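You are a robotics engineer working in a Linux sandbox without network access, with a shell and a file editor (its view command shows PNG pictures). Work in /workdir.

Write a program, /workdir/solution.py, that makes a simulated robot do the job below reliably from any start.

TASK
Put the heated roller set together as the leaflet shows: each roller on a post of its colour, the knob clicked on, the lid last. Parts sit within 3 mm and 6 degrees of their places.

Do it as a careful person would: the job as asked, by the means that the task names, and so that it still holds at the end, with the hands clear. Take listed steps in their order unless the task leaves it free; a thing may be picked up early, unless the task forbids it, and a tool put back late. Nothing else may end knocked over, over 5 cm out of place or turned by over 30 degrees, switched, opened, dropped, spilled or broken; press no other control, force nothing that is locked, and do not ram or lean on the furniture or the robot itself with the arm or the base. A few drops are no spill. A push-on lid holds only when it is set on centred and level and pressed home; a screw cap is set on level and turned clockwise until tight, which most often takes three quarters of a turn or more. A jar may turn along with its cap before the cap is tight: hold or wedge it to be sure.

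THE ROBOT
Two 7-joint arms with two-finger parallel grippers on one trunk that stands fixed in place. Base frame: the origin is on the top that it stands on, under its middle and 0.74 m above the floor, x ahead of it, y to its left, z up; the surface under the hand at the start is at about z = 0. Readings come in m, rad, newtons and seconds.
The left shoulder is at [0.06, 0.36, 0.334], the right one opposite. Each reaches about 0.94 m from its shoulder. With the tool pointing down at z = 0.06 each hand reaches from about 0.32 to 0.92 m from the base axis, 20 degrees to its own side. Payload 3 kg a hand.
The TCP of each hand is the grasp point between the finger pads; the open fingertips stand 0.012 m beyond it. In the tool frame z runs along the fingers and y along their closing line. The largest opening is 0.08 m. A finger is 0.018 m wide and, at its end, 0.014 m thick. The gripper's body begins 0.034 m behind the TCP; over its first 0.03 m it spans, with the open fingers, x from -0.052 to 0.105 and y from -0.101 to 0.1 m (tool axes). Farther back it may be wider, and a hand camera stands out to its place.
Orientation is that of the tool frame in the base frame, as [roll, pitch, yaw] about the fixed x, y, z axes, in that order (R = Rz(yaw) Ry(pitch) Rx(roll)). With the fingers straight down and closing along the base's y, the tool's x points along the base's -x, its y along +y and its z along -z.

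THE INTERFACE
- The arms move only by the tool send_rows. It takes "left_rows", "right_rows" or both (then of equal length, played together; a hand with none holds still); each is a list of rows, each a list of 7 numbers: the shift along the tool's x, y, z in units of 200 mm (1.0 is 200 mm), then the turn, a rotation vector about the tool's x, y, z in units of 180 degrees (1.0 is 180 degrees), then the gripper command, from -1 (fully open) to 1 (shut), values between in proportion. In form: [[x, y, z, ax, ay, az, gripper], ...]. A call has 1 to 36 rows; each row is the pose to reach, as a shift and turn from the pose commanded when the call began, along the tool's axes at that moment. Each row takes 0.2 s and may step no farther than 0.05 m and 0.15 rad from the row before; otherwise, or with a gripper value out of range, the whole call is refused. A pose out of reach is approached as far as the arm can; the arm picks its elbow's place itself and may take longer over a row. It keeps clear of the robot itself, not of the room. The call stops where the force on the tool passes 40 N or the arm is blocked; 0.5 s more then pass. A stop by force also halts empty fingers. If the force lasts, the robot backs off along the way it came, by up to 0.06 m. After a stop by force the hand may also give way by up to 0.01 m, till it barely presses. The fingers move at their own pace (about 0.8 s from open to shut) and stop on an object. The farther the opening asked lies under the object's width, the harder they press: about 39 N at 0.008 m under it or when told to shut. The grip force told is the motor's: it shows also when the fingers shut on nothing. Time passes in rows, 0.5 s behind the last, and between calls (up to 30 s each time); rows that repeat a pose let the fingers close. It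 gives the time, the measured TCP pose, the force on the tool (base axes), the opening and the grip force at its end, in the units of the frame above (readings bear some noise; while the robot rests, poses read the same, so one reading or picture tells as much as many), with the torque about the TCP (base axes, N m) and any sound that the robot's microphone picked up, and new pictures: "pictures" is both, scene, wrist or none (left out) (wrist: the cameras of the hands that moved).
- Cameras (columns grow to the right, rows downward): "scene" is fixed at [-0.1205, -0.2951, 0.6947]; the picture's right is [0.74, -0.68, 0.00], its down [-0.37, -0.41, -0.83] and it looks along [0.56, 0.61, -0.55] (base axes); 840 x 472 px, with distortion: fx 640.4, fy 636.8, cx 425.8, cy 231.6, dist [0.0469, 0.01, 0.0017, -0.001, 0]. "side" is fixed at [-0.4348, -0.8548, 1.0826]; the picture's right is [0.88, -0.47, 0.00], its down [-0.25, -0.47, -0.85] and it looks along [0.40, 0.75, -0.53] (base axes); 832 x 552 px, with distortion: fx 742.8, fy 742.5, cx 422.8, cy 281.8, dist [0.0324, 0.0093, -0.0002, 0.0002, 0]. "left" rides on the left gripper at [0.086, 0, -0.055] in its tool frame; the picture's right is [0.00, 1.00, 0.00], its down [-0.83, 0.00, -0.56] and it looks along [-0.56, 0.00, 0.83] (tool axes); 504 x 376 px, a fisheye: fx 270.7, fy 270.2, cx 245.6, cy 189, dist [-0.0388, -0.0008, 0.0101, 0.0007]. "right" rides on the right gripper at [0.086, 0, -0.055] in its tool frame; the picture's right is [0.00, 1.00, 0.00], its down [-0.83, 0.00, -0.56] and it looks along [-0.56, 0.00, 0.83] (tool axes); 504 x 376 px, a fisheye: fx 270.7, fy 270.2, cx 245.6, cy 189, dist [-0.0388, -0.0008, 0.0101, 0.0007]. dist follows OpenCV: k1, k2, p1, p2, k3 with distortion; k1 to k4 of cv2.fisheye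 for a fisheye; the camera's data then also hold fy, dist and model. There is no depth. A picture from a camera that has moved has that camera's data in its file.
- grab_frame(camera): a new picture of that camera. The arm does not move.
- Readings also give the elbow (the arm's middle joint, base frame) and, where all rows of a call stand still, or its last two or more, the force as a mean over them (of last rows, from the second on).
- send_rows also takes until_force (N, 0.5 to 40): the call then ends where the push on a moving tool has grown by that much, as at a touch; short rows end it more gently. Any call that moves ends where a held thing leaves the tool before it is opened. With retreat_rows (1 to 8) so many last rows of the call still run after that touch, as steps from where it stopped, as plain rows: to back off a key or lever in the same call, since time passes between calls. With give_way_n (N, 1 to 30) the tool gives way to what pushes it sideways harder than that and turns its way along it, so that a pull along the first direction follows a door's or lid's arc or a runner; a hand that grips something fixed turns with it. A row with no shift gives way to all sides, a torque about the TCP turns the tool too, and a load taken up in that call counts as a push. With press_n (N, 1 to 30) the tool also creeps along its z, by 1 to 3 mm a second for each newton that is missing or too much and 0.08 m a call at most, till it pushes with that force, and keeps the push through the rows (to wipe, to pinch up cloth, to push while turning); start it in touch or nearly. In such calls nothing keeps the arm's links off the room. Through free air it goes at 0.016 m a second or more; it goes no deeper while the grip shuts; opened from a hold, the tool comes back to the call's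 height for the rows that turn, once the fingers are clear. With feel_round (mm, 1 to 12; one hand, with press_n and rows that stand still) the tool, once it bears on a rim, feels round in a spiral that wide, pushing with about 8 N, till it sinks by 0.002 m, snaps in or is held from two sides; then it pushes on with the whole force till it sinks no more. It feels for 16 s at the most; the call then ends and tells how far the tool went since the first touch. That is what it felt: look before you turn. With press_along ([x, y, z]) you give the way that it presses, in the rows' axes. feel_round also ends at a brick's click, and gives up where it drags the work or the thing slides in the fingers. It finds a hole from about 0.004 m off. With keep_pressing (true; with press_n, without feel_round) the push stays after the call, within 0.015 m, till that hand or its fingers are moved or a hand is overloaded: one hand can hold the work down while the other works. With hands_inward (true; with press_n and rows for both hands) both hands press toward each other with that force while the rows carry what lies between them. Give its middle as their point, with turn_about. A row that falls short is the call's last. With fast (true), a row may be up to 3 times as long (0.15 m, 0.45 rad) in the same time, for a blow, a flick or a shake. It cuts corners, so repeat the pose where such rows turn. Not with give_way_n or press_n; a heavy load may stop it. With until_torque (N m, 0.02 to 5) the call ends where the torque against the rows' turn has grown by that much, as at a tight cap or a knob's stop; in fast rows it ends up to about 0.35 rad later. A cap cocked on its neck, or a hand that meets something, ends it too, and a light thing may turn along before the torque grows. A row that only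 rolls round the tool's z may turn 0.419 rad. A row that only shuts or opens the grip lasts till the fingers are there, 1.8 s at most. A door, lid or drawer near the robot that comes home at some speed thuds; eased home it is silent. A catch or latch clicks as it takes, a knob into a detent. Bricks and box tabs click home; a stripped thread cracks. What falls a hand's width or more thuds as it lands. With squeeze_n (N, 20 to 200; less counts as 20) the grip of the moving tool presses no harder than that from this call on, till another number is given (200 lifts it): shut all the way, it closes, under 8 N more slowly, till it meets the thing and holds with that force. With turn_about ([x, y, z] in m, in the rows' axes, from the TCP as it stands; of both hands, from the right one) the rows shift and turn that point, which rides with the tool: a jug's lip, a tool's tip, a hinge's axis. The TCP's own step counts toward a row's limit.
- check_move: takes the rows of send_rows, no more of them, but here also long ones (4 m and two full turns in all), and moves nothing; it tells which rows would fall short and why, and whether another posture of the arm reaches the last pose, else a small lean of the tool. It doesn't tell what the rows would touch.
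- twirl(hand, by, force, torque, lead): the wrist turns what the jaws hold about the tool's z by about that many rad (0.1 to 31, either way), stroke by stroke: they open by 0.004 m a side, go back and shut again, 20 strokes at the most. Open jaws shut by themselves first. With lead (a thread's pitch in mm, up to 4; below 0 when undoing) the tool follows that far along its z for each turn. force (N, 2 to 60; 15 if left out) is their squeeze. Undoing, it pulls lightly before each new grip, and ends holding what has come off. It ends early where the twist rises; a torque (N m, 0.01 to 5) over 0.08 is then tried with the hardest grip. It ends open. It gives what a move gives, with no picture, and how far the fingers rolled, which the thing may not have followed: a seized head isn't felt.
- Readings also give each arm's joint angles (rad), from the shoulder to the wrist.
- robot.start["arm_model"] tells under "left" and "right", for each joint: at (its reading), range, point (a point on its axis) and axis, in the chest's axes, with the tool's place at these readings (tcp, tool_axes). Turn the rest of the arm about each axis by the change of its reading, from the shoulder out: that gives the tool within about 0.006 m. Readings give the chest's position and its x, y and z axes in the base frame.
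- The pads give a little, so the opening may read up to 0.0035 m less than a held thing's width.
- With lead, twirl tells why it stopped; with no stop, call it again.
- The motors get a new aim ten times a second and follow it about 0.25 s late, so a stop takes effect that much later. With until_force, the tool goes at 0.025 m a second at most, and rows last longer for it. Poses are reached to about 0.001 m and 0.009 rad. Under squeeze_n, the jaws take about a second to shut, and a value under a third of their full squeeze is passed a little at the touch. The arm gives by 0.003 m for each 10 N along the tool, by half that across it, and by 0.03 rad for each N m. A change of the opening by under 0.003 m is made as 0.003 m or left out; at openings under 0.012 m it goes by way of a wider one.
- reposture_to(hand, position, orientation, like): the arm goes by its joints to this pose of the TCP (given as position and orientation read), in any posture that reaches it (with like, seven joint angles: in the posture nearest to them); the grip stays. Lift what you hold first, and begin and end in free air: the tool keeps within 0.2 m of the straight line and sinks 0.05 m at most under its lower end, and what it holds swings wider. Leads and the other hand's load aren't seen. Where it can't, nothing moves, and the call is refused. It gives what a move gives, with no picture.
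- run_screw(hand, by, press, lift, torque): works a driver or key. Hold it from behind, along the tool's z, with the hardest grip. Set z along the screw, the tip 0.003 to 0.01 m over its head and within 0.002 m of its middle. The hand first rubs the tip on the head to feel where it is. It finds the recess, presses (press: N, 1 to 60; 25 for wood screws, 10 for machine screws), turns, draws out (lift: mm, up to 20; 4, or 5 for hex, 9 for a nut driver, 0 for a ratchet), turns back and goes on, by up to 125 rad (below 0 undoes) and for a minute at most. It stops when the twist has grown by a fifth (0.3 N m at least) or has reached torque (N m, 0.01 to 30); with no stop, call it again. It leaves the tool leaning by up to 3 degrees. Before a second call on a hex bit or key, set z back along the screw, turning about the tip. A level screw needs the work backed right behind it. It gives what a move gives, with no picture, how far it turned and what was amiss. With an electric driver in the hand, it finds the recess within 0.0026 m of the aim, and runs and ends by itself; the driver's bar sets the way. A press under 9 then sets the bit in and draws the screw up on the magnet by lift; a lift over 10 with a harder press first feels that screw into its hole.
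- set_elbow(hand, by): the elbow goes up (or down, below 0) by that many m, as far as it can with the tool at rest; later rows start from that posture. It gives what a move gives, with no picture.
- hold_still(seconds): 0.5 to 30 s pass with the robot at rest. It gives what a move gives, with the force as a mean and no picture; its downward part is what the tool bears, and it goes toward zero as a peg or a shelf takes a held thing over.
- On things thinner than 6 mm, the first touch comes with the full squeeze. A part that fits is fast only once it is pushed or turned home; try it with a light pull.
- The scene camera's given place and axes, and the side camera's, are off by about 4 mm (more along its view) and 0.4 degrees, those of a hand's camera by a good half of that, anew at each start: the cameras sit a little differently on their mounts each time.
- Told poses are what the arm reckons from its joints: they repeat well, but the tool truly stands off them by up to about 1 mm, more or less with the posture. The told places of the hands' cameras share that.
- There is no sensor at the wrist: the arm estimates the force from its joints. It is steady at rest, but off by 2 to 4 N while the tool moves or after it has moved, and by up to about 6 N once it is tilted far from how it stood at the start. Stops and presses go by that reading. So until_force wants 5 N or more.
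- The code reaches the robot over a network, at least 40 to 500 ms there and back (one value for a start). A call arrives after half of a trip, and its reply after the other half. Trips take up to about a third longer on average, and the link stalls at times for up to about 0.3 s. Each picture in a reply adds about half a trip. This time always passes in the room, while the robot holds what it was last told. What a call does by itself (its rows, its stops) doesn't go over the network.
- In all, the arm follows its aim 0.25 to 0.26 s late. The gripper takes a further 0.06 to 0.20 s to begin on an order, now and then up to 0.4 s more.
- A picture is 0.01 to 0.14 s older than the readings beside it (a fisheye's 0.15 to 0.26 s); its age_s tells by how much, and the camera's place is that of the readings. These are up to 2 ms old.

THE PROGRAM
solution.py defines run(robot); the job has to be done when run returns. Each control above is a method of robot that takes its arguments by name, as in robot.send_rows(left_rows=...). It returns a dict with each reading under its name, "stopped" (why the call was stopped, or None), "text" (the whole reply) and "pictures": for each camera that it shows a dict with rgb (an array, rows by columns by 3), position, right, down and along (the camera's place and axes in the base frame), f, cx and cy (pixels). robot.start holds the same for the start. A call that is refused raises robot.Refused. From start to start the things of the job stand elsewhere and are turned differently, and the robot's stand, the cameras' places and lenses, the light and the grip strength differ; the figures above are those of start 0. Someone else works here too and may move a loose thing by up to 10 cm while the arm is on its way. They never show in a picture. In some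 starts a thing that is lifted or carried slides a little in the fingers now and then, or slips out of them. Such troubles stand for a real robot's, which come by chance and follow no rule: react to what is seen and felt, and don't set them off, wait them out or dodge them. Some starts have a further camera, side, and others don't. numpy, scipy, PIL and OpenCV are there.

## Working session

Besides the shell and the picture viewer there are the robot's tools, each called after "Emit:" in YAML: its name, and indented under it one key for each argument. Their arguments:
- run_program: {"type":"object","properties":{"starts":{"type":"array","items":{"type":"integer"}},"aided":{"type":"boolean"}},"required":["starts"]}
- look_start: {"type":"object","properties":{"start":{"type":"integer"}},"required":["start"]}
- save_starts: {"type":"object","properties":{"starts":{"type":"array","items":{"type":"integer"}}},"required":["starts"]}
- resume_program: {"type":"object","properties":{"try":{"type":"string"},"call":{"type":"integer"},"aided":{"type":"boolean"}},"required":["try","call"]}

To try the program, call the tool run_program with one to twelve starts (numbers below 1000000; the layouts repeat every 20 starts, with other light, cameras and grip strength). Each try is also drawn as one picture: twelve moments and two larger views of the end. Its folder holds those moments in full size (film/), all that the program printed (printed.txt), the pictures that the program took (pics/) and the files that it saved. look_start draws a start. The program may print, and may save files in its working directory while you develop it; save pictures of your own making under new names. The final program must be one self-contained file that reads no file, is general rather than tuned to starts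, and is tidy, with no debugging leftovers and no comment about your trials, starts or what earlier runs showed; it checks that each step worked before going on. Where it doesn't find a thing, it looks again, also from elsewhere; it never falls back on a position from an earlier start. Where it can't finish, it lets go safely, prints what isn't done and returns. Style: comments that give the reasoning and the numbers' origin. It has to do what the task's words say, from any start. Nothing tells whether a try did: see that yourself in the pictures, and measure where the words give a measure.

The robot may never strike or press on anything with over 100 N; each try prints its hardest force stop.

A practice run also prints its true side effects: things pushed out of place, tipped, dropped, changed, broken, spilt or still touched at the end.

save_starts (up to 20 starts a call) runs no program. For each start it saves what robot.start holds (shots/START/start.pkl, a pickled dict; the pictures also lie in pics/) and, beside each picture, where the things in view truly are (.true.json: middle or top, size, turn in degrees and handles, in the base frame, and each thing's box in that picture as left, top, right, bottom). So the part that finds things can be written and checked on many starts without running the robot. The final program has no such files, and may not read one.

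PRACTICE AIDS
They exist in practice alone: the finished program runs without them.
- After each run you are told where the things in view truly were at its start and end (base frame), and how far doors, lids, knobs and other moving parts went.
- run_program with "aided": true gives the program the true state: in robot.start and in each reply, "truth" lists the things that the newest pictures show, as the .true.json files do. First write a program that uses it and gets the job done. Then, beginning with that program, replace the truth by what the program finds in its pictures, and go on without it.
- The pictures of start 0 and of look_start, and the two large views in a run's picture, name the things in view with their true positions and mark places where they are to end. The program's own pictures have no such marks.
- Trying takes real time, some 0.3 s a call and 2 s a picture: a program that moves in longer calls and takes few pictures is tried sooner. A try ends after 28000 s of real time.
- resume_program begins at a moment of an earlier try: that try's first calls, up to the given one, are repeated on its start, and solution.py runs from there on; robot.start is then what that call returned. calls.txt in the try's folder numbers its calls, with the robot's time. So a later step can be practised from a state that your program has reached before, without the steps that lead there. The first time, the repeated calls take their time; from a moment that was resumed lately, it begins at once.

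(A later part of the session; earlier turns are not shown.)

```bash
cd /workdir && cat src/c_vision.py
```

```text
# ------------------------------------------------------------------ seeing

def ramp(value, start, end):
    return np.clip((value - start) / (end - start), 0, 1)


# Each look turns a pixel into a number that drops by about 1 at the thing's outline.
# L is log brightness, a = log(red/green), b = log(blue/green), so shade and exposure
# leave a and b alone. The ramps lie between the measured colours of the thing and of
# what surrounds it. Brown, grey and white are too near their surroundings for that and
# go by contrast alone.
LOOKS = {
    "purple": lambda L, a, b: ramp(a + b, .2, .6) * ramp(b, .1, .35),
    "teal": lambda L, a, b: ramp(a, -.12, -.5),
    "orange": lambda L, a, b: ramp(a, .2, .42) * ramp(a - b, .5, .9),
    "pink": lambda L, a, b: ramp(a + b, -.05, .2) * ramp(b, .35, .2) * ramp(a, .55, .4),
    "red": lambda L, a, b: ramp(a, .2, .7),
    "brown": lambda L, a, b: 2.5 * np.clip(np.minimum(a, -b), -.05, .4) - .7 * L,
    "grey": lambda L, a, b: -2 * np.clip(a - b, .05, .5) - .9 * L,
    "white": lambda L, a, b: -4 * np.clip(a - b, .05, .6) + 1.8 * L,
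    "light": lambda L, a, b: 1.8 * L,
    "dark": lambda L, a, b: -1.8 * L,
    "tint": lambda L, a, b: a - b,
    "yellow": lambda L, a, b: ramp(cv2.blur(-a - b, (5, 5)), .38, .46),
    "any": lambda L, a, b: np.dstack([1.5 * L, 1.5 * a, 1.2 * b]),
}
GLOSSY = ("brown",)    # these mirror what is round them, so any change of colour may be their edge
FOREIGN = "yellow"     # no part is of this colour, while the folds of a cloth fit almost any outline
PANEL_COLOUR = np.array([1.04, 1, 0.9])    # the control panel's off-white, for which the ramps hold


class View:
    """A picture of the hand's fisheye, with the hand as it stood."""

    def __init__(self, picture, tool, width, mount, gains):
        self.T = tool @ mount
        self.focal = np.array([picture["f"], picture["fy"]])
        self.middle = np.array([picture["cx"], picture["cy"]])
        self.dist = picture["dist"]
        self.tool = tool
        self.fingers = [(solid, tool) for solid in finger_solids(width)]
        self.rgb = cv2.GaussianBlur(np.float32(picture["rgb"]), (0, 0), 0.6)
        self.balance(gains)

    def balance(self, gains):
        self.rgb, self.maps = np.float32(self.rgb * gains), {}

    @property
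    def eye(self):
        return self.T[:3, 3]

    def map(self, look):
        if look not in self.maps:
            r, g, b = np.log(self.rgb + 6).transpose(2, 0, 1)    # 6 tames the grain in the dark
            self.maps[look] = LOOKS[look]((r + g + b) / 3, r - g, b - g)
        return self.maps[look]

    def project(self, points):
        q = moved(inverse(self.T), points)
        angle = np.arctan2(length(q[..., :2]), q[..., 2])
        radius = angle * np.polyval([*self.dist[::-1], 1], angle ** 2)
        return unit(q[..., :2]) * radius[..., None] * self.focal + self.middle

    def shows(self, points):
        """Inside the picture, the lens's circle (56 deg) and the gripper's edge (66 deg)."""
        rays, pixels = unit(points - self.eye), self.project(points)
        inside = (pixels > 5) & (pixels < np.array(self.rgb.shape[1::-1]) - 6)
        return (inside.all(-1) & (rays @ self.T[:3, 2] > np.cos(56 * DEG))
                & (rays @ self.tool[:3, 2] > np.cos(66 * DEG)))

    def hidden(self, points, pieces, look, margin):
        """Points that lie behind one of the pieces, or before one of the given look."""
        hidden = np.zeros(len(points), bool)
        if not pieces or not len(points):
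            return hidden
        rays = unit(points - self.eye)
        centres = np.array([moved(T, solid.centre) for solid, T in pieces]) - self.eye
        radii = np.array([solid.radius for solid, _ in pieces]) + 2 * MM
        near = (centres @ rays.T).max(1) ** 2 > length(centres) ** 2 - radii ** 2
        for solid, T in itertools.compress(pieces, near):
            behind = (1 - solid.entry(T, self.eye, points, margin)) * length(points - self.eye)
            hidden |= behind > (-np.inf if solid.look == look else 3 * MM)
        return hidden

    def sample(self, look, points, pieces):
        """The look's values at a grid of points, and where no fingers, pieces or foreign things cover them."""
        free = np.uint8(self.map(FOREIGN) < 0.5)
        for solid, T in self.fingers + pieces:
            outline = self.project(self.outline(solid, T)[0])
            if len(outline):
                cv2.fillPoly(free, [np.int32(outline.round())], 0)
        pixels = np.float32(self.project(points))
        free = cv2.remap(cv2.erode(free, np.ones((5, 5))), pixels, None, cv2.INTER_NEAREST)
        return cv2.remap(self.map(look), pixels, None, cv2.INTER_LINEAR), free * self.shows(points)

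    def outline(self, solid, T):
        """Points about 3 pixels apart along a solid's outline, and the outward normals."""
        corners = moved(T, solid.corners)
        q = moved(inverse(self.T), corners)
        if q[:, 2].min() < 0.01:
            return np.zeros((0, 3)), np.zeros((0, 3))
        order = cv2.convexHull(np.float32(q[:, :2] / q[:, 2:]), returnPoints=False).ravel()
        loop = corners[np.r_[order, order[0]]]
        run = np.r_[0, np.cumsum(length(np.diff(unit(loop - self.eye), axis=0)))]
        at = np.linspace(0, run[-1], int(run[-1] * self.focal[0] / 3) + 4, endpoint=False)
        points = np.stack([np.interp(at, run, loop[:, k]) for k in range(3)], 1)
        sides = np.diff(loop, axis=0)[np.searchsorted(run, at, "right") - 1]
        return points, unit(np.cross(sides, points - self.eye))

    def edges(self, thing, others, reach):
        """Look for the thing's edges within reach pixels of its visible outline.
        Gives the outline's points, the pixels that a metre's shift of each is worth,
        and how many pixels farther out the edge lies (nan where there is none)."""
        pieces = self.fingers + [piece for other in others for piece in other.pieces]
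        found = [np.zeros((0, 7))]
        for solid, T in thing.pieces:
            if not solid.look:
                continue
            points, normals = self.outline(solid, T)
            keep = self.shows(points)
            own = [piece for piece in thing.pieces if piece[0] is not solid]
            keep[keep] = ~self.hidden(points[keep], own, solid.look, 0.1 * MM)
            keep[keep] = ~self.hidden(points[keep], pieces, solid.look, 1 * MM)
            if keep.any():
                points, normals = points[keep], normals[keep]
                pixel = (length(points - self.eye) / self.focal[0])[:, None]
                offsets = self.search(points, normals * pixel, solid.look, reach)
                found.append(np.c_[points, normals / pixel, offsets])
        found = np.vstack(found)
        return found[:, :3], found[:, 3:6], found[:, 6]

    def search(self, points, steps, look, reach):
        offsets = np.arange(-reach - 3, reach + 3.1, 0.5)
        start = self.project(points)
        grid = np.float32(start[:, None] + offsets[:, None] * (self.project(points + steps) - start)[:, None])
        values = cv2.remap(self.map("any" if look in GLOSSY else look), grid, None, cv2.INTER_LINEAR,
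                           borderMode=cv2.BORDER_REPLICATE)
        k = np.arange(6, len(offsets) - 6)
        drop = sum(values[:, k - j] - values[:, k + j] for j in (2, 3, 4)) / 3
        if look in GLOSSY:
            drop = np.minimum(length(drop), 0.6 + 0.2 * length(drop))
        best = np.argmax(drop * np.exp(-(offsets[k] / (1.5 * reach)) ** 2), 1)
        rows = np.arange(len(points))
        # Blur mixes the plain colours linearly, so the edge is where the mix is half and half.
        colours = cv2.remap(self.rgb, grid, None, cv2.INTER_LINEAR)[rows[:, None], k[best, None] + np.arange(-5, 6)]
        outer = colours[:, -2:].mean(1, keepdims=True)
        span = colours[:, :2].mean(1, keepdims=True) - outer
        share = np.clip(((colours - outer) * span).sum(-1) / ((span ** 2).sum(-1) + 1e-6), -0.1, 1.1)
        foreign = cv2.remap(self.map(FOREIGN), grid, None, cv2.INTER_NEAREST)[rows, k[best] - 5] > 0.5
        return np.where((drop[rows, best] > 0.25) & ~foreign, offsets[k[best]] - 2.75 + share.sum(1) / 2, np.nan)


def lever(T, points, gains):
    """Pixels gained per twist of the frame T."""
    return np.c_[gains @ T[:3, :3], np.cross(points - T[:3, 3], gains) @ T[:3, :3]]


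def fit(thing, views, others, frame, doubt, reaches=(7, 4, 3, 2), mount=None):
    """Move the thing until its outline lies on the edges in the views. It is expected
    within doubt (3 shifts, 3 turns) of where it is, in the given frame. With mount, the
    doubt about the camera's place on the hand, that place is fitted along.
    Gives the share of the outline that lies on edges, and its length in points."""
    start, cameras = inverse(frame) @ thing.T, [view.T for view in views]
    weight = np.diag(np.r_[doubt, np.full(6, 1e-9) if mount is None else mount] ** -2.0)
    state = np.zeros(12)
    for reach in reaches:
        rows, offsets = [], []
        for view in views:
            points, gains, found = view.edges(thing, others, reach)
            rows.append(np.c_[lever(frame @ twist(state[:6]), points, gains), -lever(view.T, points, gains)])
            offsets.append(found)
        rows, offsets = np.vstack(rows), np.concatenate(offsets)
        seen, good = len(offsets), np.isfinite(offsets)
        rows, offsets, step = rows[good], offsets[good], np.zeros(12)
        for _ in range(5):
            # Stray edges fade out (Cauchy); neighbours err alike, so each counts as 1.5 pixels off.
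            trust = rows.T / (1 + ((offsets - rows @ step) / (0.35 * reach)) ** 2) / 1.5 ** 2
            step = np.linalg.solve(trust @ rows + weight, trust @ offsets - weight @ state)
        state += step
        thing.T = frame @ twist(state[:6]) @ start
        for view, camera in zip(views, cameras):
            view.T = camera @ twist(state[6:])
    return np.sum(np.abs(offsets - rows @ step) < 1.3) / max(seen, 1), seen


def colour_gains(base, views):
    """What takes the colour cast of camera and light out of the pictures."""
    panel = moved(base.T, np.array(box(range(-90, -60, 5), range(15, 50, 5), [0])) * MM)    # between lamp and knob
    pixels = [view.rgb[tuple(np.int32(view.project(panel[view.shows(panel)])).T[::-1])] for view in views]
    gains = PANEL_COLOUR / (np.vstack(pixels) + 1)
    return np.median(gains / gains[:, 1:2], axis=0)


def read_label(tin, views):
    """But for the word on its top and the seam 6.8 mm under it, the tin is the same in eight poses.
    Turn it into the one that the views bear out, and tell whether that is a new one. A mark counts
    for a pose where it shows, against it where it should show and doesn't, and not at all if hidden."""
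    ink = cv2.putText(np.zeros((60, 200), np.uint8), "PINS", (10, 45), cv2.FONT_HERSHEY_SIMPLEX, 1.5, 255, 6)
    left, top, wide, high = cv2.boundingRect(ink)
    word = cv2.resize(np.float32(ink[top:top + high, left:left + wide]), (60, 19), interpolation=cv2.INTER_AREA)
    word = cv2.GaussianBlur(np.pad(word, 3), (0, 0), 1.5)    # 29.5 by 9.4 mm, two pixels to the mm

    def shots(T, normal, x, y, z, least):
        """A patch of a face as the views show it, if they do so with that many pixels to the mm."""
        points = moved(T, np.dstack(np.broadcast_arrays(x, y, z)) * MM)
        for view in views:
            ray = view.eye - points.mean((0, 1))
            values, free = view.sample("dark", points, [])
            if free.all() and unit(ray) @ T[:3, :3] @ normal * view.focal[0] * MM / length(ray) > least:
                yield values

    def evidence(T):
        across, along = np.mgrid[8:-8:33j, 18.5:-18.5:75j]
        marks = [cv2.matchTemplate(values, word, cv2.TM_CCOEFF_NORMED).max() - 0.4
                 for values in shots(T, UP, across, along, 26.2, 0.4)]
        for side in (-1, 1):
            for values in shots(T, (side, 0, 0), 11.8 * side, along, 19.4 + across / 2, 1.0):
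                darkness = values.mean(1)
                ridge = darkness[7:-7] - np.maximum(darkness[:-14], darkness[14:])
                marks.append(0.3 * ramp(ridge.max(), 0.01, 0.07) - 0.15)
        return sum(marks)

    middle = pose(TIN.centre)
    poses = [tin.T @ middle @ pose(axes=turn(y=roll * DEG) @ turn(z=yaw * DEG)) @ inverse(middle)
             for roll in (0, 90, -90, 180) for yaw in (0, 180)]
    scores = np.array([evidence(T) for T in poses])
    if scores.max() < scores[0] + 0.1:
        return False
    lowest = [moved(T, TIN.corners)[:, 2].min() for T in poses]    # its faces differ in width
    tin.T = shifted(poses[scores.argmax()], z=lowest[0] - lowest[scores.argmax()])
    return True


CELL = 3 * MM    # of the map on which things are sought; it covers what the left arm reaches ahead
CELLS = np.dstack(np.meshgrid(np.arange(0.08, 0.75, CELL), np.arange(-0.2, 1.0, CELL), indexing="ij"))


def likely_places(kind, rest, views, floor, known, count):
    """Where the thing may lie in that rest pose on the floor (heights over CELLS). The views are
    laid over each other at its height, where it stands out as a patch of its own shape."""
    pieces = [piece for thing in known for piece in thing.pieces if piece[0].look]
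    size = int(length(moved(rest, kind.corners)[:, :2]).max() / CELL) + 5
    yaws = np.linspace(0, 2 * np.pi, 1 if kind.looks_round(rest) else 2 * size, endpoint=False)
    scores = np.zeros((len(yaws), *floor.shape), np.float32)
    for look in {solid.look for solid in kind.solids} - {None, "dark"}:    # a bore is no patch
        shapes = [moved(rest, solid.corners) for solid in kind.solids if solid.look == look]
        points = np.dstack([CELLS, floor + np.vstack(shapes)[:, 2].mean()])
        total, weight = np.zeros((2, *floor.shape), np.float32)
        for view in views:
            values, free = view.sample(look, points, pieces)
            around = [cv2.blur(np.float32(layer), (41, 41)) for layer in (values * free, free)]
            total += free * (values - around[0] / (around[1] + 1e-6))    # exposures differ
            weight += free
        for score, yaw in zip(scores, yaws):
            patch = np.zeros((2 * size + 1,) * 2, np.float32)
            for shape in shapes:
                outline = np.int32(((shape @ turn(z=yaw).T)[:, 1::-1] / CELL + size).round())
                cv2.fillConvexPoly(patch, cv2.convexHull(outline), 1)
            ring = cv2.dilate(patch, np.ones((7, 7))) - patch
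            score += cv2.filter2D(total / (weight + 0.5), -1, patch / patch.sum() - ring / ring.sum())
    best = scores.max(0)
    peaks = np.argwhere((best == cv2.dilate(best, np.ones((9, 9)))) & (best > 0.1))
    peaks = sorted(map(tuple, peaks), key=lambda cell: -best[cell])[:count]
    return [pose((*CELLS[cell], floor[cell]), turn(z=yaws[scores[:, cell[0], cell[1]].argmax()])) for cell in peaks]
```

```bash
cd /workdir && cat src/d_plan.py src/e_arm.py
```

```text
# ------------------------------------------------------------------ planning

APPROACH_GAP = 10 * MM    # the fingers come down this much wider than the part
RELEASE_GAP = 5 * MM      # and leave it with this much, to stay off its neighbours
CRUISE = 0.18             # at this height of the tool a held part clears the set
STOP_COST = 6             # setting a part down to take it anew is as bad as a very awkward grip


class Relief:
    """The height of some solids as a map. The hand goes straight down and up, so the way to
    a pose is free if the hand stands above the map there."""

    CORNER, SHAPE, STEP = np.array([-0.15, -0.35]), (700, 1000), 1.5 * MM

    def __init__(self, pieces):
        heights, sky = np.zeros(self.SHAPE, np.float32), np.array([0.4, 0.4, 1000])
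        for solid, T in pieces:
            cells = np.array(self.cells(moved(T, solid.corners)))
            window = tuple(slice(low, high + 1) for low, high in zip(cells.min(1), cells.max(1)))
            xy = np.dstack(np.mgrid[window]) * self.STEP + self.CORNER
            tops = (1 - solid.entry(T, sky, np.dstack([xy, 0 * xy[..., 0]]), 0)) * sky[2]
            heights[window] = np.maximum(heights[window], tops)
        self.widened = {0: heights}

    def cells(self, points):
        cells = np.clip((points[..., :2] - self.CORNER) / self.STEP + 0.5, 0, np.subtract(self.SHAPE, 1))
        return cells[..., 0].astype(int), cells[..., 1].astype(int)

    def heights(self, points, margin=0):
        """The greatest height within margin of each point."""
        if margin not in self.widened:
            disc = cv2.getStructuringElement(cv2.MORPH_ELLIPSE, (2 * round(margin / self.STEP) + 1,) * 2)
            self.widened[margin] = cv2.dilate(self.widened[0], disc)
        return self.widened[margin][self.cells(points)]

    def room(self, poses, points, margin):
        """How far a body made of these points could sink from each of the poses."""
        rooms = [np.zeros(0)]
        for k in range(0, len(poses), 300):
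            some = np.array(poses[k:k + 300])
            places = points @ some[:, :3, :3].transpose(0, 2, 1) + some[:, None, :3, 3]
            rooms.append((places[..., 2] - self.heights(places, margin)).min(1))
        return np.concatenate(rooms)


def lifted(tools, level):
    """The same poses, raised to that height where they are under it."""
    tools = np.array(tools)
    tools[..., 2, 3] = np.maximum(tools[..., 2, 3], level)
    return tools


def wrist_of(tools):
    """The wrist lies 0.207 m behind the TCP and 0.088 m aside, toward the shoulder (arm model)."""
    along = tools[..., :3, 2]
    point = tools[..., :3, 3] - 0.207 * along
    toward = SHOULDER - point
    return point + 0.088 * unit(toward - along * (toward * along).sum(-1, keepdims=True))


def slack(tools):
    """How far the wrist is from where the elbow is folded shut or stretched (elbow's range)."""
    distance = length(wrist_of(tools) - SHOULDER)
    return np.minimum(distance - 0.222, 0.68 - distance)


def bend(tools):
    """How the wrist is bent in the arm's upright plane, and how far the hand leans out of that plane.
    The elbow is 0.327 m from the shoulder and 0.393 m from the wrist, 12 degrees off the forearm's axis."""
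    out, along = wrist_of(tools) - SHOULDER, tools[..., :3, 2]
    distance, ahead = length(out), unit(out * (1, 1, 0))
    corner = np.arccos(np.clip((distance ** 2 + 0.393 ** 2 - 0.327 ** 2) / (2 * 0.393 * distance), -1, 1))
    forearm = np.arcsin(out[..., 2] / distance) - corner - 12 * DEG
    return forearm - np.arctan2(along[..., 2], (along * ahead).sum(-1)), np.arcsin(np.cross(ahead, along)[..., 2])


def bearings(tools, flipped=False):
    """The direction from the shoulder, and the hand's turn from it as the last joint makes it.
    That joint's range is centred on -45 degrees, or half a turn on with the wrist flipped."""
    out = tools[..., :3, 3] - SHOULDER
    azimuth = np.arctan2(out[..., 1], out[..., 0])
    yaw = np.arctan2(-tools[..., 0, 1], tools[..., 1, 1])
    least = (-45 if flipped else -225) * DEG
    return azimuth, (yaw - azimuth - least) % (360 * DEG) + least


def line(start, end, step):
    """Poses from start to end, at most step or 0.12 rad apart (a row may turn 0.15 rad)."""
    way = twist_of(inverse(start) @ end)
    count = int(max(length(way[:3]) / step, length(way[3:]) / 0.12)) + 1
    return [start @ twist(way * k / count) for k in range(1, count + 1)]


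def arc(start, end, flipped):
    """Tool poses from start to end round the shoulder, bulging out where the arm would fold up."""
    def polar(T):
        azimuth, spin = bearings(T, flipped)
        lean = twist_of(pose(axes=hand_axes(azimuth + spin, 0).T @ T[:3, :3]))[3:]
        return np.r_[azimuth, spin, length((T[:3, 3] - SHOULDER)[:2]), T[2, 3], lean]

    a, b = polar(start), polar(end)
    change = np.abs((b - a) * (1, 0.5, 3, 0, 1, 1, 1)).max()
    poses = []
    for share in np.linspace(0, 1, min(int(change / 0.1) + 2, 13))[1:-1]:
        azimuth, spin, radius, z, *lean = a + share * (b - a)
        out = np.array([np.cos(azimuth), np.sin(azimuth), 0])
        T = pose(SHOULDER * (1, 1, 0) + radius * out + z * UP, hand_axes(azimuth + spin, 0) @ turn(*lean))
        while not flipped and slack(T) < 0.04 * np.sin(np.pi * share) * min(change, 1) and radius < 0.5:
            T, radius = shifted(T, *(3 * MM * out)), radius + 3 * MM
        poses.append(T)
    return [start, *poses, end]


def flight(start, end, flipped, relief, width, load=None):
    """From over start to over end, as low as clears everything, with room for a load (points in the
    tool's frame) that has slid. The empty hand also stays over a roller that someone puts on the deck."""
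    points, lowest = (hand_points(width), 0.115) if load is None else (np.vstack([hand_points(width), load]), 0)
    level = 0
    for _ in range(3):    # the arc changes with its height
        poses = arc(*lifted([start, end], level), flipped)
        dense = np.array(poses[:1] + [T for a, b in zip(poses, poses[1:]) for T in line(a, b, 10 * MM)])
        heights = dense[:, 2, 3] - relief.room(dense, points, 12 * MM) + 14 * MM
        level = max(level, heights.max(), lowest - (dense[:, 2, :3] @ points.T).min())
    return list(lifted(poses, level))


def crowding(tools, opening, relief):
    """The fee for how little room the hand has aside and below at these poses; inf if it doesn't fit."""
    fees, hand = np.zeros(len(tools)), hand_points(opening)
    for aside, below, fee in ((1.5, 1.5, np.inf), (3, 1.5, 6), (4.5, 3, 2), (9, 4, 1)):
        todo = np.flatnonzero(np.isfinite(fees))
        fees[todo[relief.room(tools[todo], hand, aside * MM) < below * MM]] += fee
    return fees


def mistrust(tools, barred):
    """The fee for poses within 25 mm and 15 degrees of ones that didn't work out."""
    return sum(15 * (np.abs((tools - T) * (1, 1, 1, 10)).max((1, 2)) < 0.25) for T in barred)


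def grip_costs(kind, places, relief, barred, seats=False):
    """For each place of a part and each grip, how awkward the hand stands; inf if it can't."""
    tools = np.array(places)[:, None] @ kind.grips
    lean, spin = np.arccos(np.clip(-tools[..., 2, 2], -1, 1)), bearings(tools)[1]
    costs = (lean / (25 * DEG)) ** 2 + ((spin + 15 * DEG) / (100 * DEG)) ** 2
    # The fingers pass the part only if they are level. The last joint turns from -209 to 119 degrees.
    fine = (lean < 68 * DEG) & (np.abs(tools[..., 2, 1]) < 0.3) & (np.abs(spin + 45 * DEG) < 150 * DEG)
    tools, costs = tools[fine], costs[fine]
    reach = np.min([slack(lifted(tools, level)) for level in np.linspace(0, CRUISE, 7)], axis=0)
    # By twisting, the arm gets a little nearer than that, which is a last resort.
    costs += 2 * ramp(reach, 0.025, 0) + 5 * (reach < 0) + 10 * ramp(reach, 0, -0.03)
    costs[(reach < -0.03) | (wrist_of(tools)[:, 2] < 0.17)] = np.inf    # the forearm stays over the set
    # The wrist bends back by 33 degrees at most. Low over the table, a lean to the side winds it up.
    back, aside = bend(tools)
    costs += 8 * ramp(back, -27 * DEG, -40 * DEG) + (0 if seats else np.abs(aside) / (15 * DEG))
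    costs += mistrust(tools, barred)
    widths = np.broadcast_to(kind.widths, fine.shape)[fine]
    for width in np.unique(widths):
        todo = (widths == width) & np.isfinite(costs)
        costs[todo] += crowding(tools[todo], width + (RELEASE_GAP if seats else APPROACH_GAP), relief)
    table = np.full(fine.shape, np.inf)
    table[fine] = costs
    return table


class Move:
    """Take a part by a grip (the tool's pose in its frame) and bring it to a place."""

    def __init__(self, part, grip, width, place, cost=0, final=False, rough=False):
        self.part, self.grip, self.width, self.place = part, grip, width, place
        self.cost, self.final, self.rough = cost, final, rough
        self.ends = [part.T @ grip, place @ grip]


def take_costs(part, relief, barred):
    """The turns that leave a part the same, and for each the cost of every grip where it lies."""
    kind = part.kind
    twins = kind.twins if kind.round else kind.twins[:1]    # the other grips are listed from both sides
    return twins, grip_costs(kind, [part.T @ twin for twin in twins], relief, barred) + kind.costs


def cheapest(moves):
    return min(filter(None, moves), key=lambda move: move.cost, default=None)


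def plan(part, seat, relief, spots, barred):
    """The best first move toward the seat. Without spots it is straight there, by a grip that suits
    both ends. With them it is to a spot, in a pose from which the part can go on (set upright, say);
    with no seat, any pose will do."""
    kind, (twins, here) = part.kind, take_costs(part, relief, barred)
    if np.isinf(here).all():
        return None

    def best(places, costs):
        totals = here.min(0) + costs
        place, grip = np.unravel_index(totals.argmin(), totals.shape)
        if np.isfinite(totals[place, grip]):
            twin = twins[here[:, grip].argmin()]
            return Move(part, twin @ kind.grips[grip], kind.widths[grip], places[place] @ inverse(twin),
                        totals[place, grip], final=not spots)

    seats = [] if seat is None else [seat @ twin for twin in kind.twins]
    finish = grip_costs(kind, seats, relief, barred, seats=True) if seats else np.zeros((1, 1))
    if not spots:
        return best(seats, finish) if seats else None
    for rests in (kind.stops[:1], kind.stops):
        places = np.array([pose(spot, turn(z=bearings(pose(spot))[0] + yaw * DEG)) @ rest
                           for spot in spots for yaw in range(0, 360, 45) for rest in rests])
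        table = grip_costs(kind, places, relief, barred) + 3 * length(places[:, None, :3, 3] - part.centre)
        table[relief.room(places, kind.points, 12 * MM) < -5 * MM] = np.inf    # the box round a part overstates it
        onward = finish
        for _ in range(3):    # one that is upside down is laid flat, turned round and then set upright
            onward = table + (table + kind.costs + onward.min(0)).min(1, keepdims=True) + STOP_COST
            move = best(places, onward)
            if move:
                return move


def rough_grips(part, relief, barred):
    """Grips and their widths on the top of a part from any side, however it lies, best first.
    The fingers turn it square as they shut, so they only serve to get it into the open."""
    corners = moved(part.T, part.kind.corners) - part.centre
    top = Relief(part.pieces).heights(part.centre, 6 * MM)
    point = np.r_[part.centre[:2], max(top - 4 * MM, part.centre[2] + corners[:, 2].min() + 17 * MM)]
    grips, leans = [], np.arange(-30, 51, 5)
    for yaw in np.arange(0, 360, 15) * DEG:
        tools = np.array([pose(point, hand_axes(yaw, lean * DEG)) for lean in leans])
        width = 2 * np.abs(corners @ tools[0, :3, 1]).max()
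        costs = width / 0.01 + np.abs(leans) / 20 + mistrust(tools, barred)
        costs += crowding(tools, width + APPROACH_GAP, relief)
        grips += [(cost, inverse(part.T) @ T, width) for cost, T in zip(costs, tools)
                  if np.isfinite(cost) and width + APPROACH_GAP < 0.08]
    return [(grip, width) for _, grip, width in sorted(grips, key=first)]


def rough_moves(part, grip, width, relief, spot):
    """Moves by that grip to the spot, with any turn, and with the part as it lay or a little tipped."""
    for tip, yaw in itertools.product((0, 10, -10), range(0, 360, 30)):
        axes = turn(z=yaw * DEG) @ (part.T @ grip)[:3, :3] @ turn(y=tip * DEG) @ grip[:3, :3].T
        move = Move(part, grip, width, pose(spot) @ part.kind.resting(axes), rough=True)
        if relief.room(move.ends[1:], hand_points(width + APPROACH_GAP), 9 * MM)[0] > -3 * MM:
            yield move


# ------------------------------------------------------------------ moving

class Arm:
    """Rows count from the commanded pose. They are worked out from the measured one, so a
    second, short move to the same pose takes out the servo's error."""

    def __init__(self, robot, side):
        self.robot, self.side = robot, side
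        self.opening = 0.08
        self.holding = None    # the width of what is in the fingers
        self.clicked = False   # something was heard to snap home
        self.flipped = False   # the wrist is turned over
        self.read(robot.start)

    def read(self, reply):
        self.reply = reply
        axes = Rotation.from_euler("xyz", reply[self.side + "_orientation"]).as_matrix()
        self.tool = pose(reply[self.side + "_position"], axes)
        self.width = reply[self.side + "_width"]
        sounds = reply["text"].partition("heard")[2]
        self.clicked |= "snap" in sounds or "click" in sounds

    def rows(self, poses):
        ways = [twist_of(inverse(self.tool) @ T) for T in poses]
        grip = float(np.clip(1 - self.opening / 0.04, -1, 1))
        return {self.side + "_rows": [[*(way[:3] / 0.2).tolist(), *(way[3:] / np.pi).tolist(), grip] for way in ways]}

    def send(self, poses, **options):
        """Play some poses. Tells whether a touch ended them."""
        self.read(self.robot.send_rows(**self.rows(poses), **options))
        stopped = self.reply["stopped"]
        if self.holding and ("left the tool" in (stopped or "") or self.width < self.holding - 5 * MM):
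            self.holding = None
            raise Trouble("the part slipped out of the fingers")
        if stopped and "until_force" not in options:
            raise Trouble(stopped)
        miss = twist_of(inverse(self.tool) @ poses[-1])
        if not stopped and (length(miss[:3]) > 10 * MM or length(miss[3:]) > 5 * DEG):
            raise Trouble("the arm fell short")
        return bool(stopped)

    def follow(self, poses, step=30 * MM, **options):
        """Pass through the poses, in calls that stay under half a turn."""
        for _ in range(20):
            steps = [(k, T) for k, ends in enumerate(zip([self.tool] + poses, poses)) for T in line(*ends, step)]
            most = 36 if options else 24
            touched = self.send([T for _, T in steps[:most]], **options)
            if touched or len(steps) <= most:
                return touched
            poses = poses[steps[most][0]:]
        raise Trouble("the arm doesn't arrive")

    def go(self, target, step=20 * MM):
        self.follow([target], step)

    def travel(self, poses):
        """Rise to the first pose in a call of its own, since the arm cuts corners, and follow the others."""
        if poses[0][2, 3] > self.tool[2, 3] + 3 * MM:
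            self.go(poses[0])
        self.follow(poses[1:])

    def feel(self, target, force, step):
        """Go until something pushes back. Short steps make a soft touch."""
        return self.follow([target], step, until_force=force)

    def grip(self, opening):
        self.opening, self.holding = opening, None
        self.send([self.tool])

    def picture(self):
        """The fisheye's picture is up to 0.26 s old, so rest before it is taken."""
        self.send([self.tool], pictures="wrist")
        return self.reply["pictures"][self.side]

    def reaches(self, poses):
        try:
            return "every row is in reach" in self.robot.check_move(**self.rows(poses))["text"]
        except self.robot.Refused:    # too many turns
            return False

    @property
    def twisted(self):
        """The arm picks its elbow as it goes; the two roll joints can wind up toward their limits."""
        joints = self.reply[self.side + "_joint angles"]
        return max(abs(joints[2]), abs(joints[4])) > 0.9

    def reposture(self, target, flipped):
        """Go to the target with both roll joints straight, or with the forearm rolled nearly half a turn."""
        like = [0.2, 0, 2.3, 2.7, -0.4, 0] if flipped else [-0.5, 0, 2.75, 0, 0.85, 0]
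        self.read(self.robot.reposture_to(
            hand=self.side, position=target[:3, 3].tolist(),
            orientation=Rotation.from_matrix(target[:3, :3]).as_euler("xyz").tolist(),
            like=[-float(bearings(target)[0]), *like]))
        self.flipped = flipped
```

```bash
cd /workdir && sed -n 1,290p src/f_job.py
```

```text
# ------------------------------------------------------------------ what is where

def lookout(azimuth, radius, spin, lean, z=0.26):
    """A pose of the hand round the shoulder, in degrees and m."""
    out = np.array([np.cos(azimuth * DEG), np.sin(azimuth * DEG), 0])
    return pose(SHOULDER * (1, 1, 0) + radius * out + z * UP, hand_axes((azimuth + spin) * DEG, lean * DEG))


# The first sweep sees all that the arm works on from two sides; the others are for what it misses.
SWEEPS = [[lookout(azimuth, 0.35, 0, 30) for azimuth in (50, 20, -10, -40)],
          [lookout(azimuth, 0.44, 0, 10, 0.24) for azimuth in (-50, -15, 20, 55)],
          [lookout(azimuth, 0.36, spin, 10, 0.22)
           for azimuth, spin in ((40, -90), (0, -90), (-35, -90), (-35, 90), (5, 90))]]
HOME = lookout(-20, 0.36, -15, 15)
# With the wrist flipped, the upright hand gets 0.1 m nearer to the shoulder, but it can't rise far.
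FLIPPED_HOME = lookout(-30, 0.33, 180, 12, 0.15)

# How far off a pose may be: of a part that was seen before, one that is only guessed (both keep to
# what they stand on), one that may lean on something, and one in the fingers (tool axes; the pads
# fix y and two turns, and a slide goes along z or about y).
SEEN = spread((2, 2, 0.2), (0.2, 0.2, 4))
GUESSED = spread((8, 8, 0.2), (0.2, 0.2, 25))
TUMBLED = spread((10, 10, 12), (25, 25, 25))
HELD = spread((1.5, 0.7, 3), (0.5, 2.5, 0.7))

SPOT_RADII = (0.36, 0.46, 0.56)    # from the shoulder: the farther out, the more the hand can lean back

# A match has a support of about 1. Things that merely lie alike get up to 0.5.
SURE, LIKELY = 0.72, 0.55


class Scene:
    """What the program knows of the table."""

    def __init__(self, base):
        self.base = base
        self.fixed = [base, Thing(LEAFLET, base.T)]
        self.board = self.plank((-900, -900), (900, 900))    # until the parts show its size
        self.parts = []
        self.spots = []    # bare places to set a part down on
        self.clicked = False

    def plank(self, low, high):
        solid = Solid(box((low[0], high[0]), (low[1], high[1]), (-60, -BASE_HEIGHT / MM)))
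        return Thing(Kind("board", [solid]), self.base.T)

    def others(self, *parts):
        return [thing for thing in self.fixed + self.parts if thing not in parts]

    def relief(self, *without):
        return Relief([piece for thing in self.others(*without) + [self.board] for piece in thing.pieces])

    def in_seat(self, part, seat):
        """Within the task's 3 mm and 6 degrees."""
        for twin in part.kind.twins:
            off = twist_of(inverse(seat) @ part.T @ twin)
            if length(off[:3]) < 3 * MM and length(off[3:5] if part.kind.round else off[3:]) < 6 * DEG:
                return part.kind is not KNOB or self.clicked
        return False

    def left_to_do(self):
        """The empty seats in the leaflet's order, and the loose parts."""
        seats, loose = [], list(self.parts)
        for kind, seat in SEATS:
            seated = [part for part in loose if part.kind is kind and self.in_seat(part, self.base.T @ seat)]
            if seated:
                loose.remove(seated[0])
            else:
                seats.append((kind, self.base.T @ seat))
        return seats, loose

    def missing(self, kind):
        return sum(other is kind for other, _ in SEATS) - sum(part.kind is kind for part in self.parts)

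    def match(self, part, views, doubt):
        """Fit a copy of the part to the views. Gives its support, the copy, and how many points
        of its outline were in view."""
        copy = Thing(part.kind, part.T)
        share, seen = fit(copy, views, self.others(part), pose(part.centre), doubt)
        return share / part.kind.shown, copy, seen

    def settle(self, kind, T, views, doubt):
        """The best match near a pose, and its score, in which a glimpse counts for little. An outline
        can catch on the wrong edge, so a poor match is tried again turned, and from a little aside."""
        def attempt(T):
            support, part, seen = self.match(Thing(kind, T), views, doubt)
            return support * seen / (seen + 20), part

        tries, middle = [attempt(T)], pose(moved(T, kind.centre))
        if not kind.looks_round(T):
            tries += [attempt(middle @ pose(axes=turn(z=yaw * DEG)) @ inverse(middle) @ T) for yaw in (45, 90, 135)]
        score, part = max(tries, key=first)
        if 0.25 < score < 0.9:
            tries += [attempt(shifted(part.T, x * MM, y * MM)) for x, y in ((0, 0), (7, 0), (-7, 0), (0, 7), (0, -7))]
        return max(tries, key=first)

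    def candidates(self, kind, views):
        """Scored matches in groups from likely to unlikely: in a seat, standing, fallen over, and at last
        leaning or come down on other parts or on the posts. A freer pose has to match better."""
        yield [self.settle(kind, seat, views, SEEN) for other, seat in self.left_to_do()[0] if other is kind]
        floor = Relief([self.board.pieces[0], self.base.pieces[0]]).heights(CELLS)
        for rests, lifts, doubt, fee in ((kind.rests[:1], [0], GUESSED, 0), (kind.rests[1:], [0], GUESSED, 0.05),
                                         (kind.rests, [0, 0.03, 0.055], TUMBLED, 0.15)):
            count = self.missing(kind) + (9 if kind is LID else 3)    # white is common
            poses = [place @ rest for rest in rests for lift in lifts
                     for place in likely_places(kind, rest, views, floor + lift, self.others(), count)]
            yield [(score - fee, part) for score, part in (self.settle(kind, T, views, doubt) for T in poses)]

    def accept(self, found, least, views):
        for score, part in sorted(found, key=first, reverse=True):
            apart = all(length(part.centre - other.centre) > 0.02 for other in self.parts)
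            if score > least and apart and self.missing(part.kind):
                self.parts.append(part)
                if part.kind is TIN:
                    read_label(part, views)

    def update(self, views, least):
        """Check the known parts against the views and look for the others. Tells whether all are found."""
        matches = [self.match(part, views, SEEN) for part in self.parts]
        # A part stays where it was unless it should show there and doesn't; even then that place has a start.
        self.parts = [part for support, part, seen in matches if support > SURE or seen < 20]
        for kind in (PURPLE, TEAL, ORANGE, TIN, LID, CLIP, KNOB):    # the plainest to see come first
            found = [(support + 0.12, part) for support, part, _ in matches if part.kind is kind]
            for group in self.candidates(kind, views) if self.missing(kind) else []:
                found += group
                self.accept(found, SURE, views)
                if not self.missing(kind):
                    break
            self.accept(found, least, views)
        return len(self.parts) == len(SEATS)

    def lay_out(self, views):
        """Note the board that the set is laid out on, and bare spots on it and beside it."""
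        to_base = inverse(self.base.T)
        corners = np.vstack([moved(to_base @ thing.T, thing.kind.corners) for thing in self.parts + [self.base]]) / MM
        self.board = self.plank(corners.min(0) - 25, corners.max(0) + 25)    # its margin
        self.fixed += [Thing(TAB, part.T) for part in self.parts if part.kind is CLIP]
        relief = Relief(self.board.pieces)
        patch = np.dstack(np.meshgrid(*[np.linspace(-0.04, 0.04, 27)] * 2, [0])).reshape(27, 27, 3)
        for azimuth, radius in itertools.product(range(-60, 61, 8), SPOT_RADII):
            spot = lookout(azimuth, radius, 0, 0, 0)[:3, 3]
            under = relief.heights(spot + patch)
            if np.ptp(under) > 3 * MM:
                continue
            # Beside the board the camera has to show a bare table: no colour varies there.
            samples = (view.sample("tint", spot + patch, []) for view in views)
            if under.min() > 3 * MM or any(free.all() and values.std() < 0.04 for values, free in samples):
                self.spots.append(spot + under.mean() * UP)

    def roomiest_spots(self, relief, count=1):
        """The best free spots at each distance from the shoulder."""
        def clutter(spot):
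            near = sum(relief.heights(spot, margin) - spot[2] for margin in (0.03, 0.06, 0.12))
            return near + 0.2 * length(spot - self.base.centre)

        free = [spot for spot in self.spots if relief.heights(spot, 0.03) < spot[2] + 3 * MM]
        rings = [[spot for spot in free if abs(length((spot - SHOULDER)[:2]) - radius) < MM] for radius in SPOT_RADII]
        return [spot for ring in rings for spot in sorted(ring, key=clutter)[:count]]

    def wanted(self):
        """The parts to go on with, and their seat. What has come down on the base goes first, to no seat."""
        ((kind, seat), *_), loose = self.left_to_do()
        strays = [part for part in loose if part.kind is not LID and self.lies_on_base(part)]
        parts = [part for part in loose if part.kind is kind]
        if not parts:
            raise Trouble(f"a {kind.name} is missing")
        return (strays, None) if strays else (parts, seat)

    def in_the_way(self, part, barred):
        """The nearest loose parts, as many as have to go for the part to be gripped; the decisive one first."""
        gaps = {other: length(moved(other.T, other.kind.points) - part.centre).min()
                for other in self.left_to_do()[1] if other is not part}
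        near = [other for other in sorted(gaps, key=gaps.get) if gaps[other] < 0.11]    # within the hand's span
        for count in range(len(near) + 1):
            if np.isfinite(take_costs(part, self.relief(part, *near[:count]), barred)[1]).any():
                return near[:count][::-1]
        return []

    def next_move(self, barred):
        """A part into the next seat; failing that, to a spot on the way; failing that, a neighbour aside."""
        parts, seat = self.wanted()
        reliefs = [(part, self.relief(part)) for part in parts]

        def best(count):
            return cheapest(plan(part, seat, relief, self.roomiest_spots(relief, count), barred)
                            for part, relief in reliefs)

        move = best(0)
        if not move or move.cost > STOP_COST + 6:    # a second grip has its cost too
            move = cheapest([move, best(1)]) or best(4)
        for part in [] if move else parts:
            for other in self.in_the_way(part, barred):
                clear = 0.12 + length(other.kind.corners[:, :2]).max()
                spots = [spot for spot in self.roomiest_spots(self.relief(), 4) if length(spot - part.centre) > clear]
                move = move or plan(other, None, self.relief(other), spots, barred)
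        return move

    def lies_on_base(self, part):
        return np.all(np.abs(moved(inverse(self.base.T), part.centre)[:2]) < BASE.corners.max(0)[:2])


# ------------------------------------------------------------------ the job

# Rounds of seating a part, with a look before each: how far short of its seat it may stop, and the
# shifts to try if it stops sooner, in mm. The seats have about 1 mm of play and rims of 6 mm or more.
SEARCH = [(limit, [(0, 0)] + [(r * np.cos(a), r * np.sin(a)) for a in np.array(angles) * DEG])
          for limit, r, angles in ((3, 1.0, (90, 270, 0, 180)), (4, 1.7, (45, 225, 135, 315)),
                                   (4, 2.6, range(0, 360, 45)))]


class Job:
    def __init__(self, robot):
        self.robot = robot
        self.arm = Arm(robot, "left")
        # The camera's told place and the tool's disagree by a millimetre or so, differently as the
        # hand turns. So the camera is reckoned from the tool, by a mount that is calibrated later.
        camera = robot.start["pictures"]["left"]
        axes = Rotation.from_matrix(np.transpose([camera[name] for name in ("right", "down", "along")]))
        self.mount = inverse(self.arm.tool) @ pose(camera["position"], axes.as_matrix())
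        self.gains = np.ones(3)
        self.scene = None
        self.barred = []      # tool poses that didn't work out
        self.part = None      # what is in the fingers,
        self.held = None      # its pose in them,
        self.origin = None    # and where it was taken from
        self.setbacks = 0     # since the last move that went well

    # -------------------------------------------------------------- getting about and looking

    def route(self, target):
        """The way up and across to over the target."""
        arm = self.arm
        relief = self.scene.relief(self.part) if self.scene else Relief([])
        load = moved(self.held, self.part.kind.points) if self.part else None
        return flight(arm.tool, target, arm.flipped, relief, arm.width, load)

    def fly(self, target):
        self.arm.travel(self.route(target))

    def go_home(self, flipped=False):
        """Go home and take a fresh posture. That swings the hand, so it is done over the open
        table or, where a twisted arm can't get there, from as high up as it gets."""
        arm = self.arm
        home = FLIPPED_HOME if arm.flipped else HOME
        routes = [self.route(home) + [home]] + [[lifted(arm.tool, z)] * 2 for z in (0.24, 0.2, 0.16, 0.12)]
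        route = next(filter(arm.reaches, routes), None)
        if not route:
            raise Trouble("the hand can't rise")
        arm.travel(route)
        arm.reposture(FLIPPED_HOME if flipped else HOME, flipped)

    def look(self):
        return View(self.arm.picture(), self.arm.tool, self.arm.width, self.mount, self.gains)

    def look_from(self, T):
        self.fly(T)
        self.arm.go(T)
        return self.look()

    def sweep(self, poses):
        if self.arm.twisted:
            self.go_home()
        ordered = min(poses, poses[::-1], key=lambda poses: length(poses[0][:3, 3] - self.arm.tool[:3, 3]))
        return [self.look_from(T) for T in ordered]

    def find_base(self):
        """Find the base by its coloured rings, and calibrate the camera's mount and colours on it."""
        views = []
        for poses in SWEEPS:
            views += self.sweep(poses)
            floor = np.full(CELLS.shape[:2], BASE_HEIGHT + 10 * MM)    # on the table or on a board
            bases = [Thing(BASE, T) for T in likely_places(BASE, np.eye(4), views, floor, [], 3)]
            doubt = spread((10, 10, 10), (0.1, 0.1, 5))
            shares = [fit(base, views, [], base.T, doubt, (8, 6, 4, 3))[0] for base in bases]
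            if bases and max(shares) > 0.45:
                break
        else:
            raise Trouble("the base isn't to be seen")
        base = bases[np.argmax(shares)]
        # Seen from opposite sides, the mount's error (given as about 2 mm and 0.25 degrees) shows.
        over = base.T[:3, 3] + (0.02, 0, 0.13)
        views += [self.look_from(pose(over + (0, y, 0), hand_axes(yaw * DEG, lean * DEG)))
                  for y, yaw, lean in ((-0.03, -90, 0), (0, 0, 25), (0.05, 90, 10))]
        share, _ = fit(base, views, [], base.T, spread((5, 5, 3), (0.1, 0.1, 2)), (7, 5, 4, 3, 2, 2),
                       mount=spread((3, 3, 3), (0.3, 0.3, 0.3)))
        if share < 0.6:
            raise Trouble("the base isn't as the leaflet shows it")
        self.mount = inverse(views[0].tool) @ views[0].T
```

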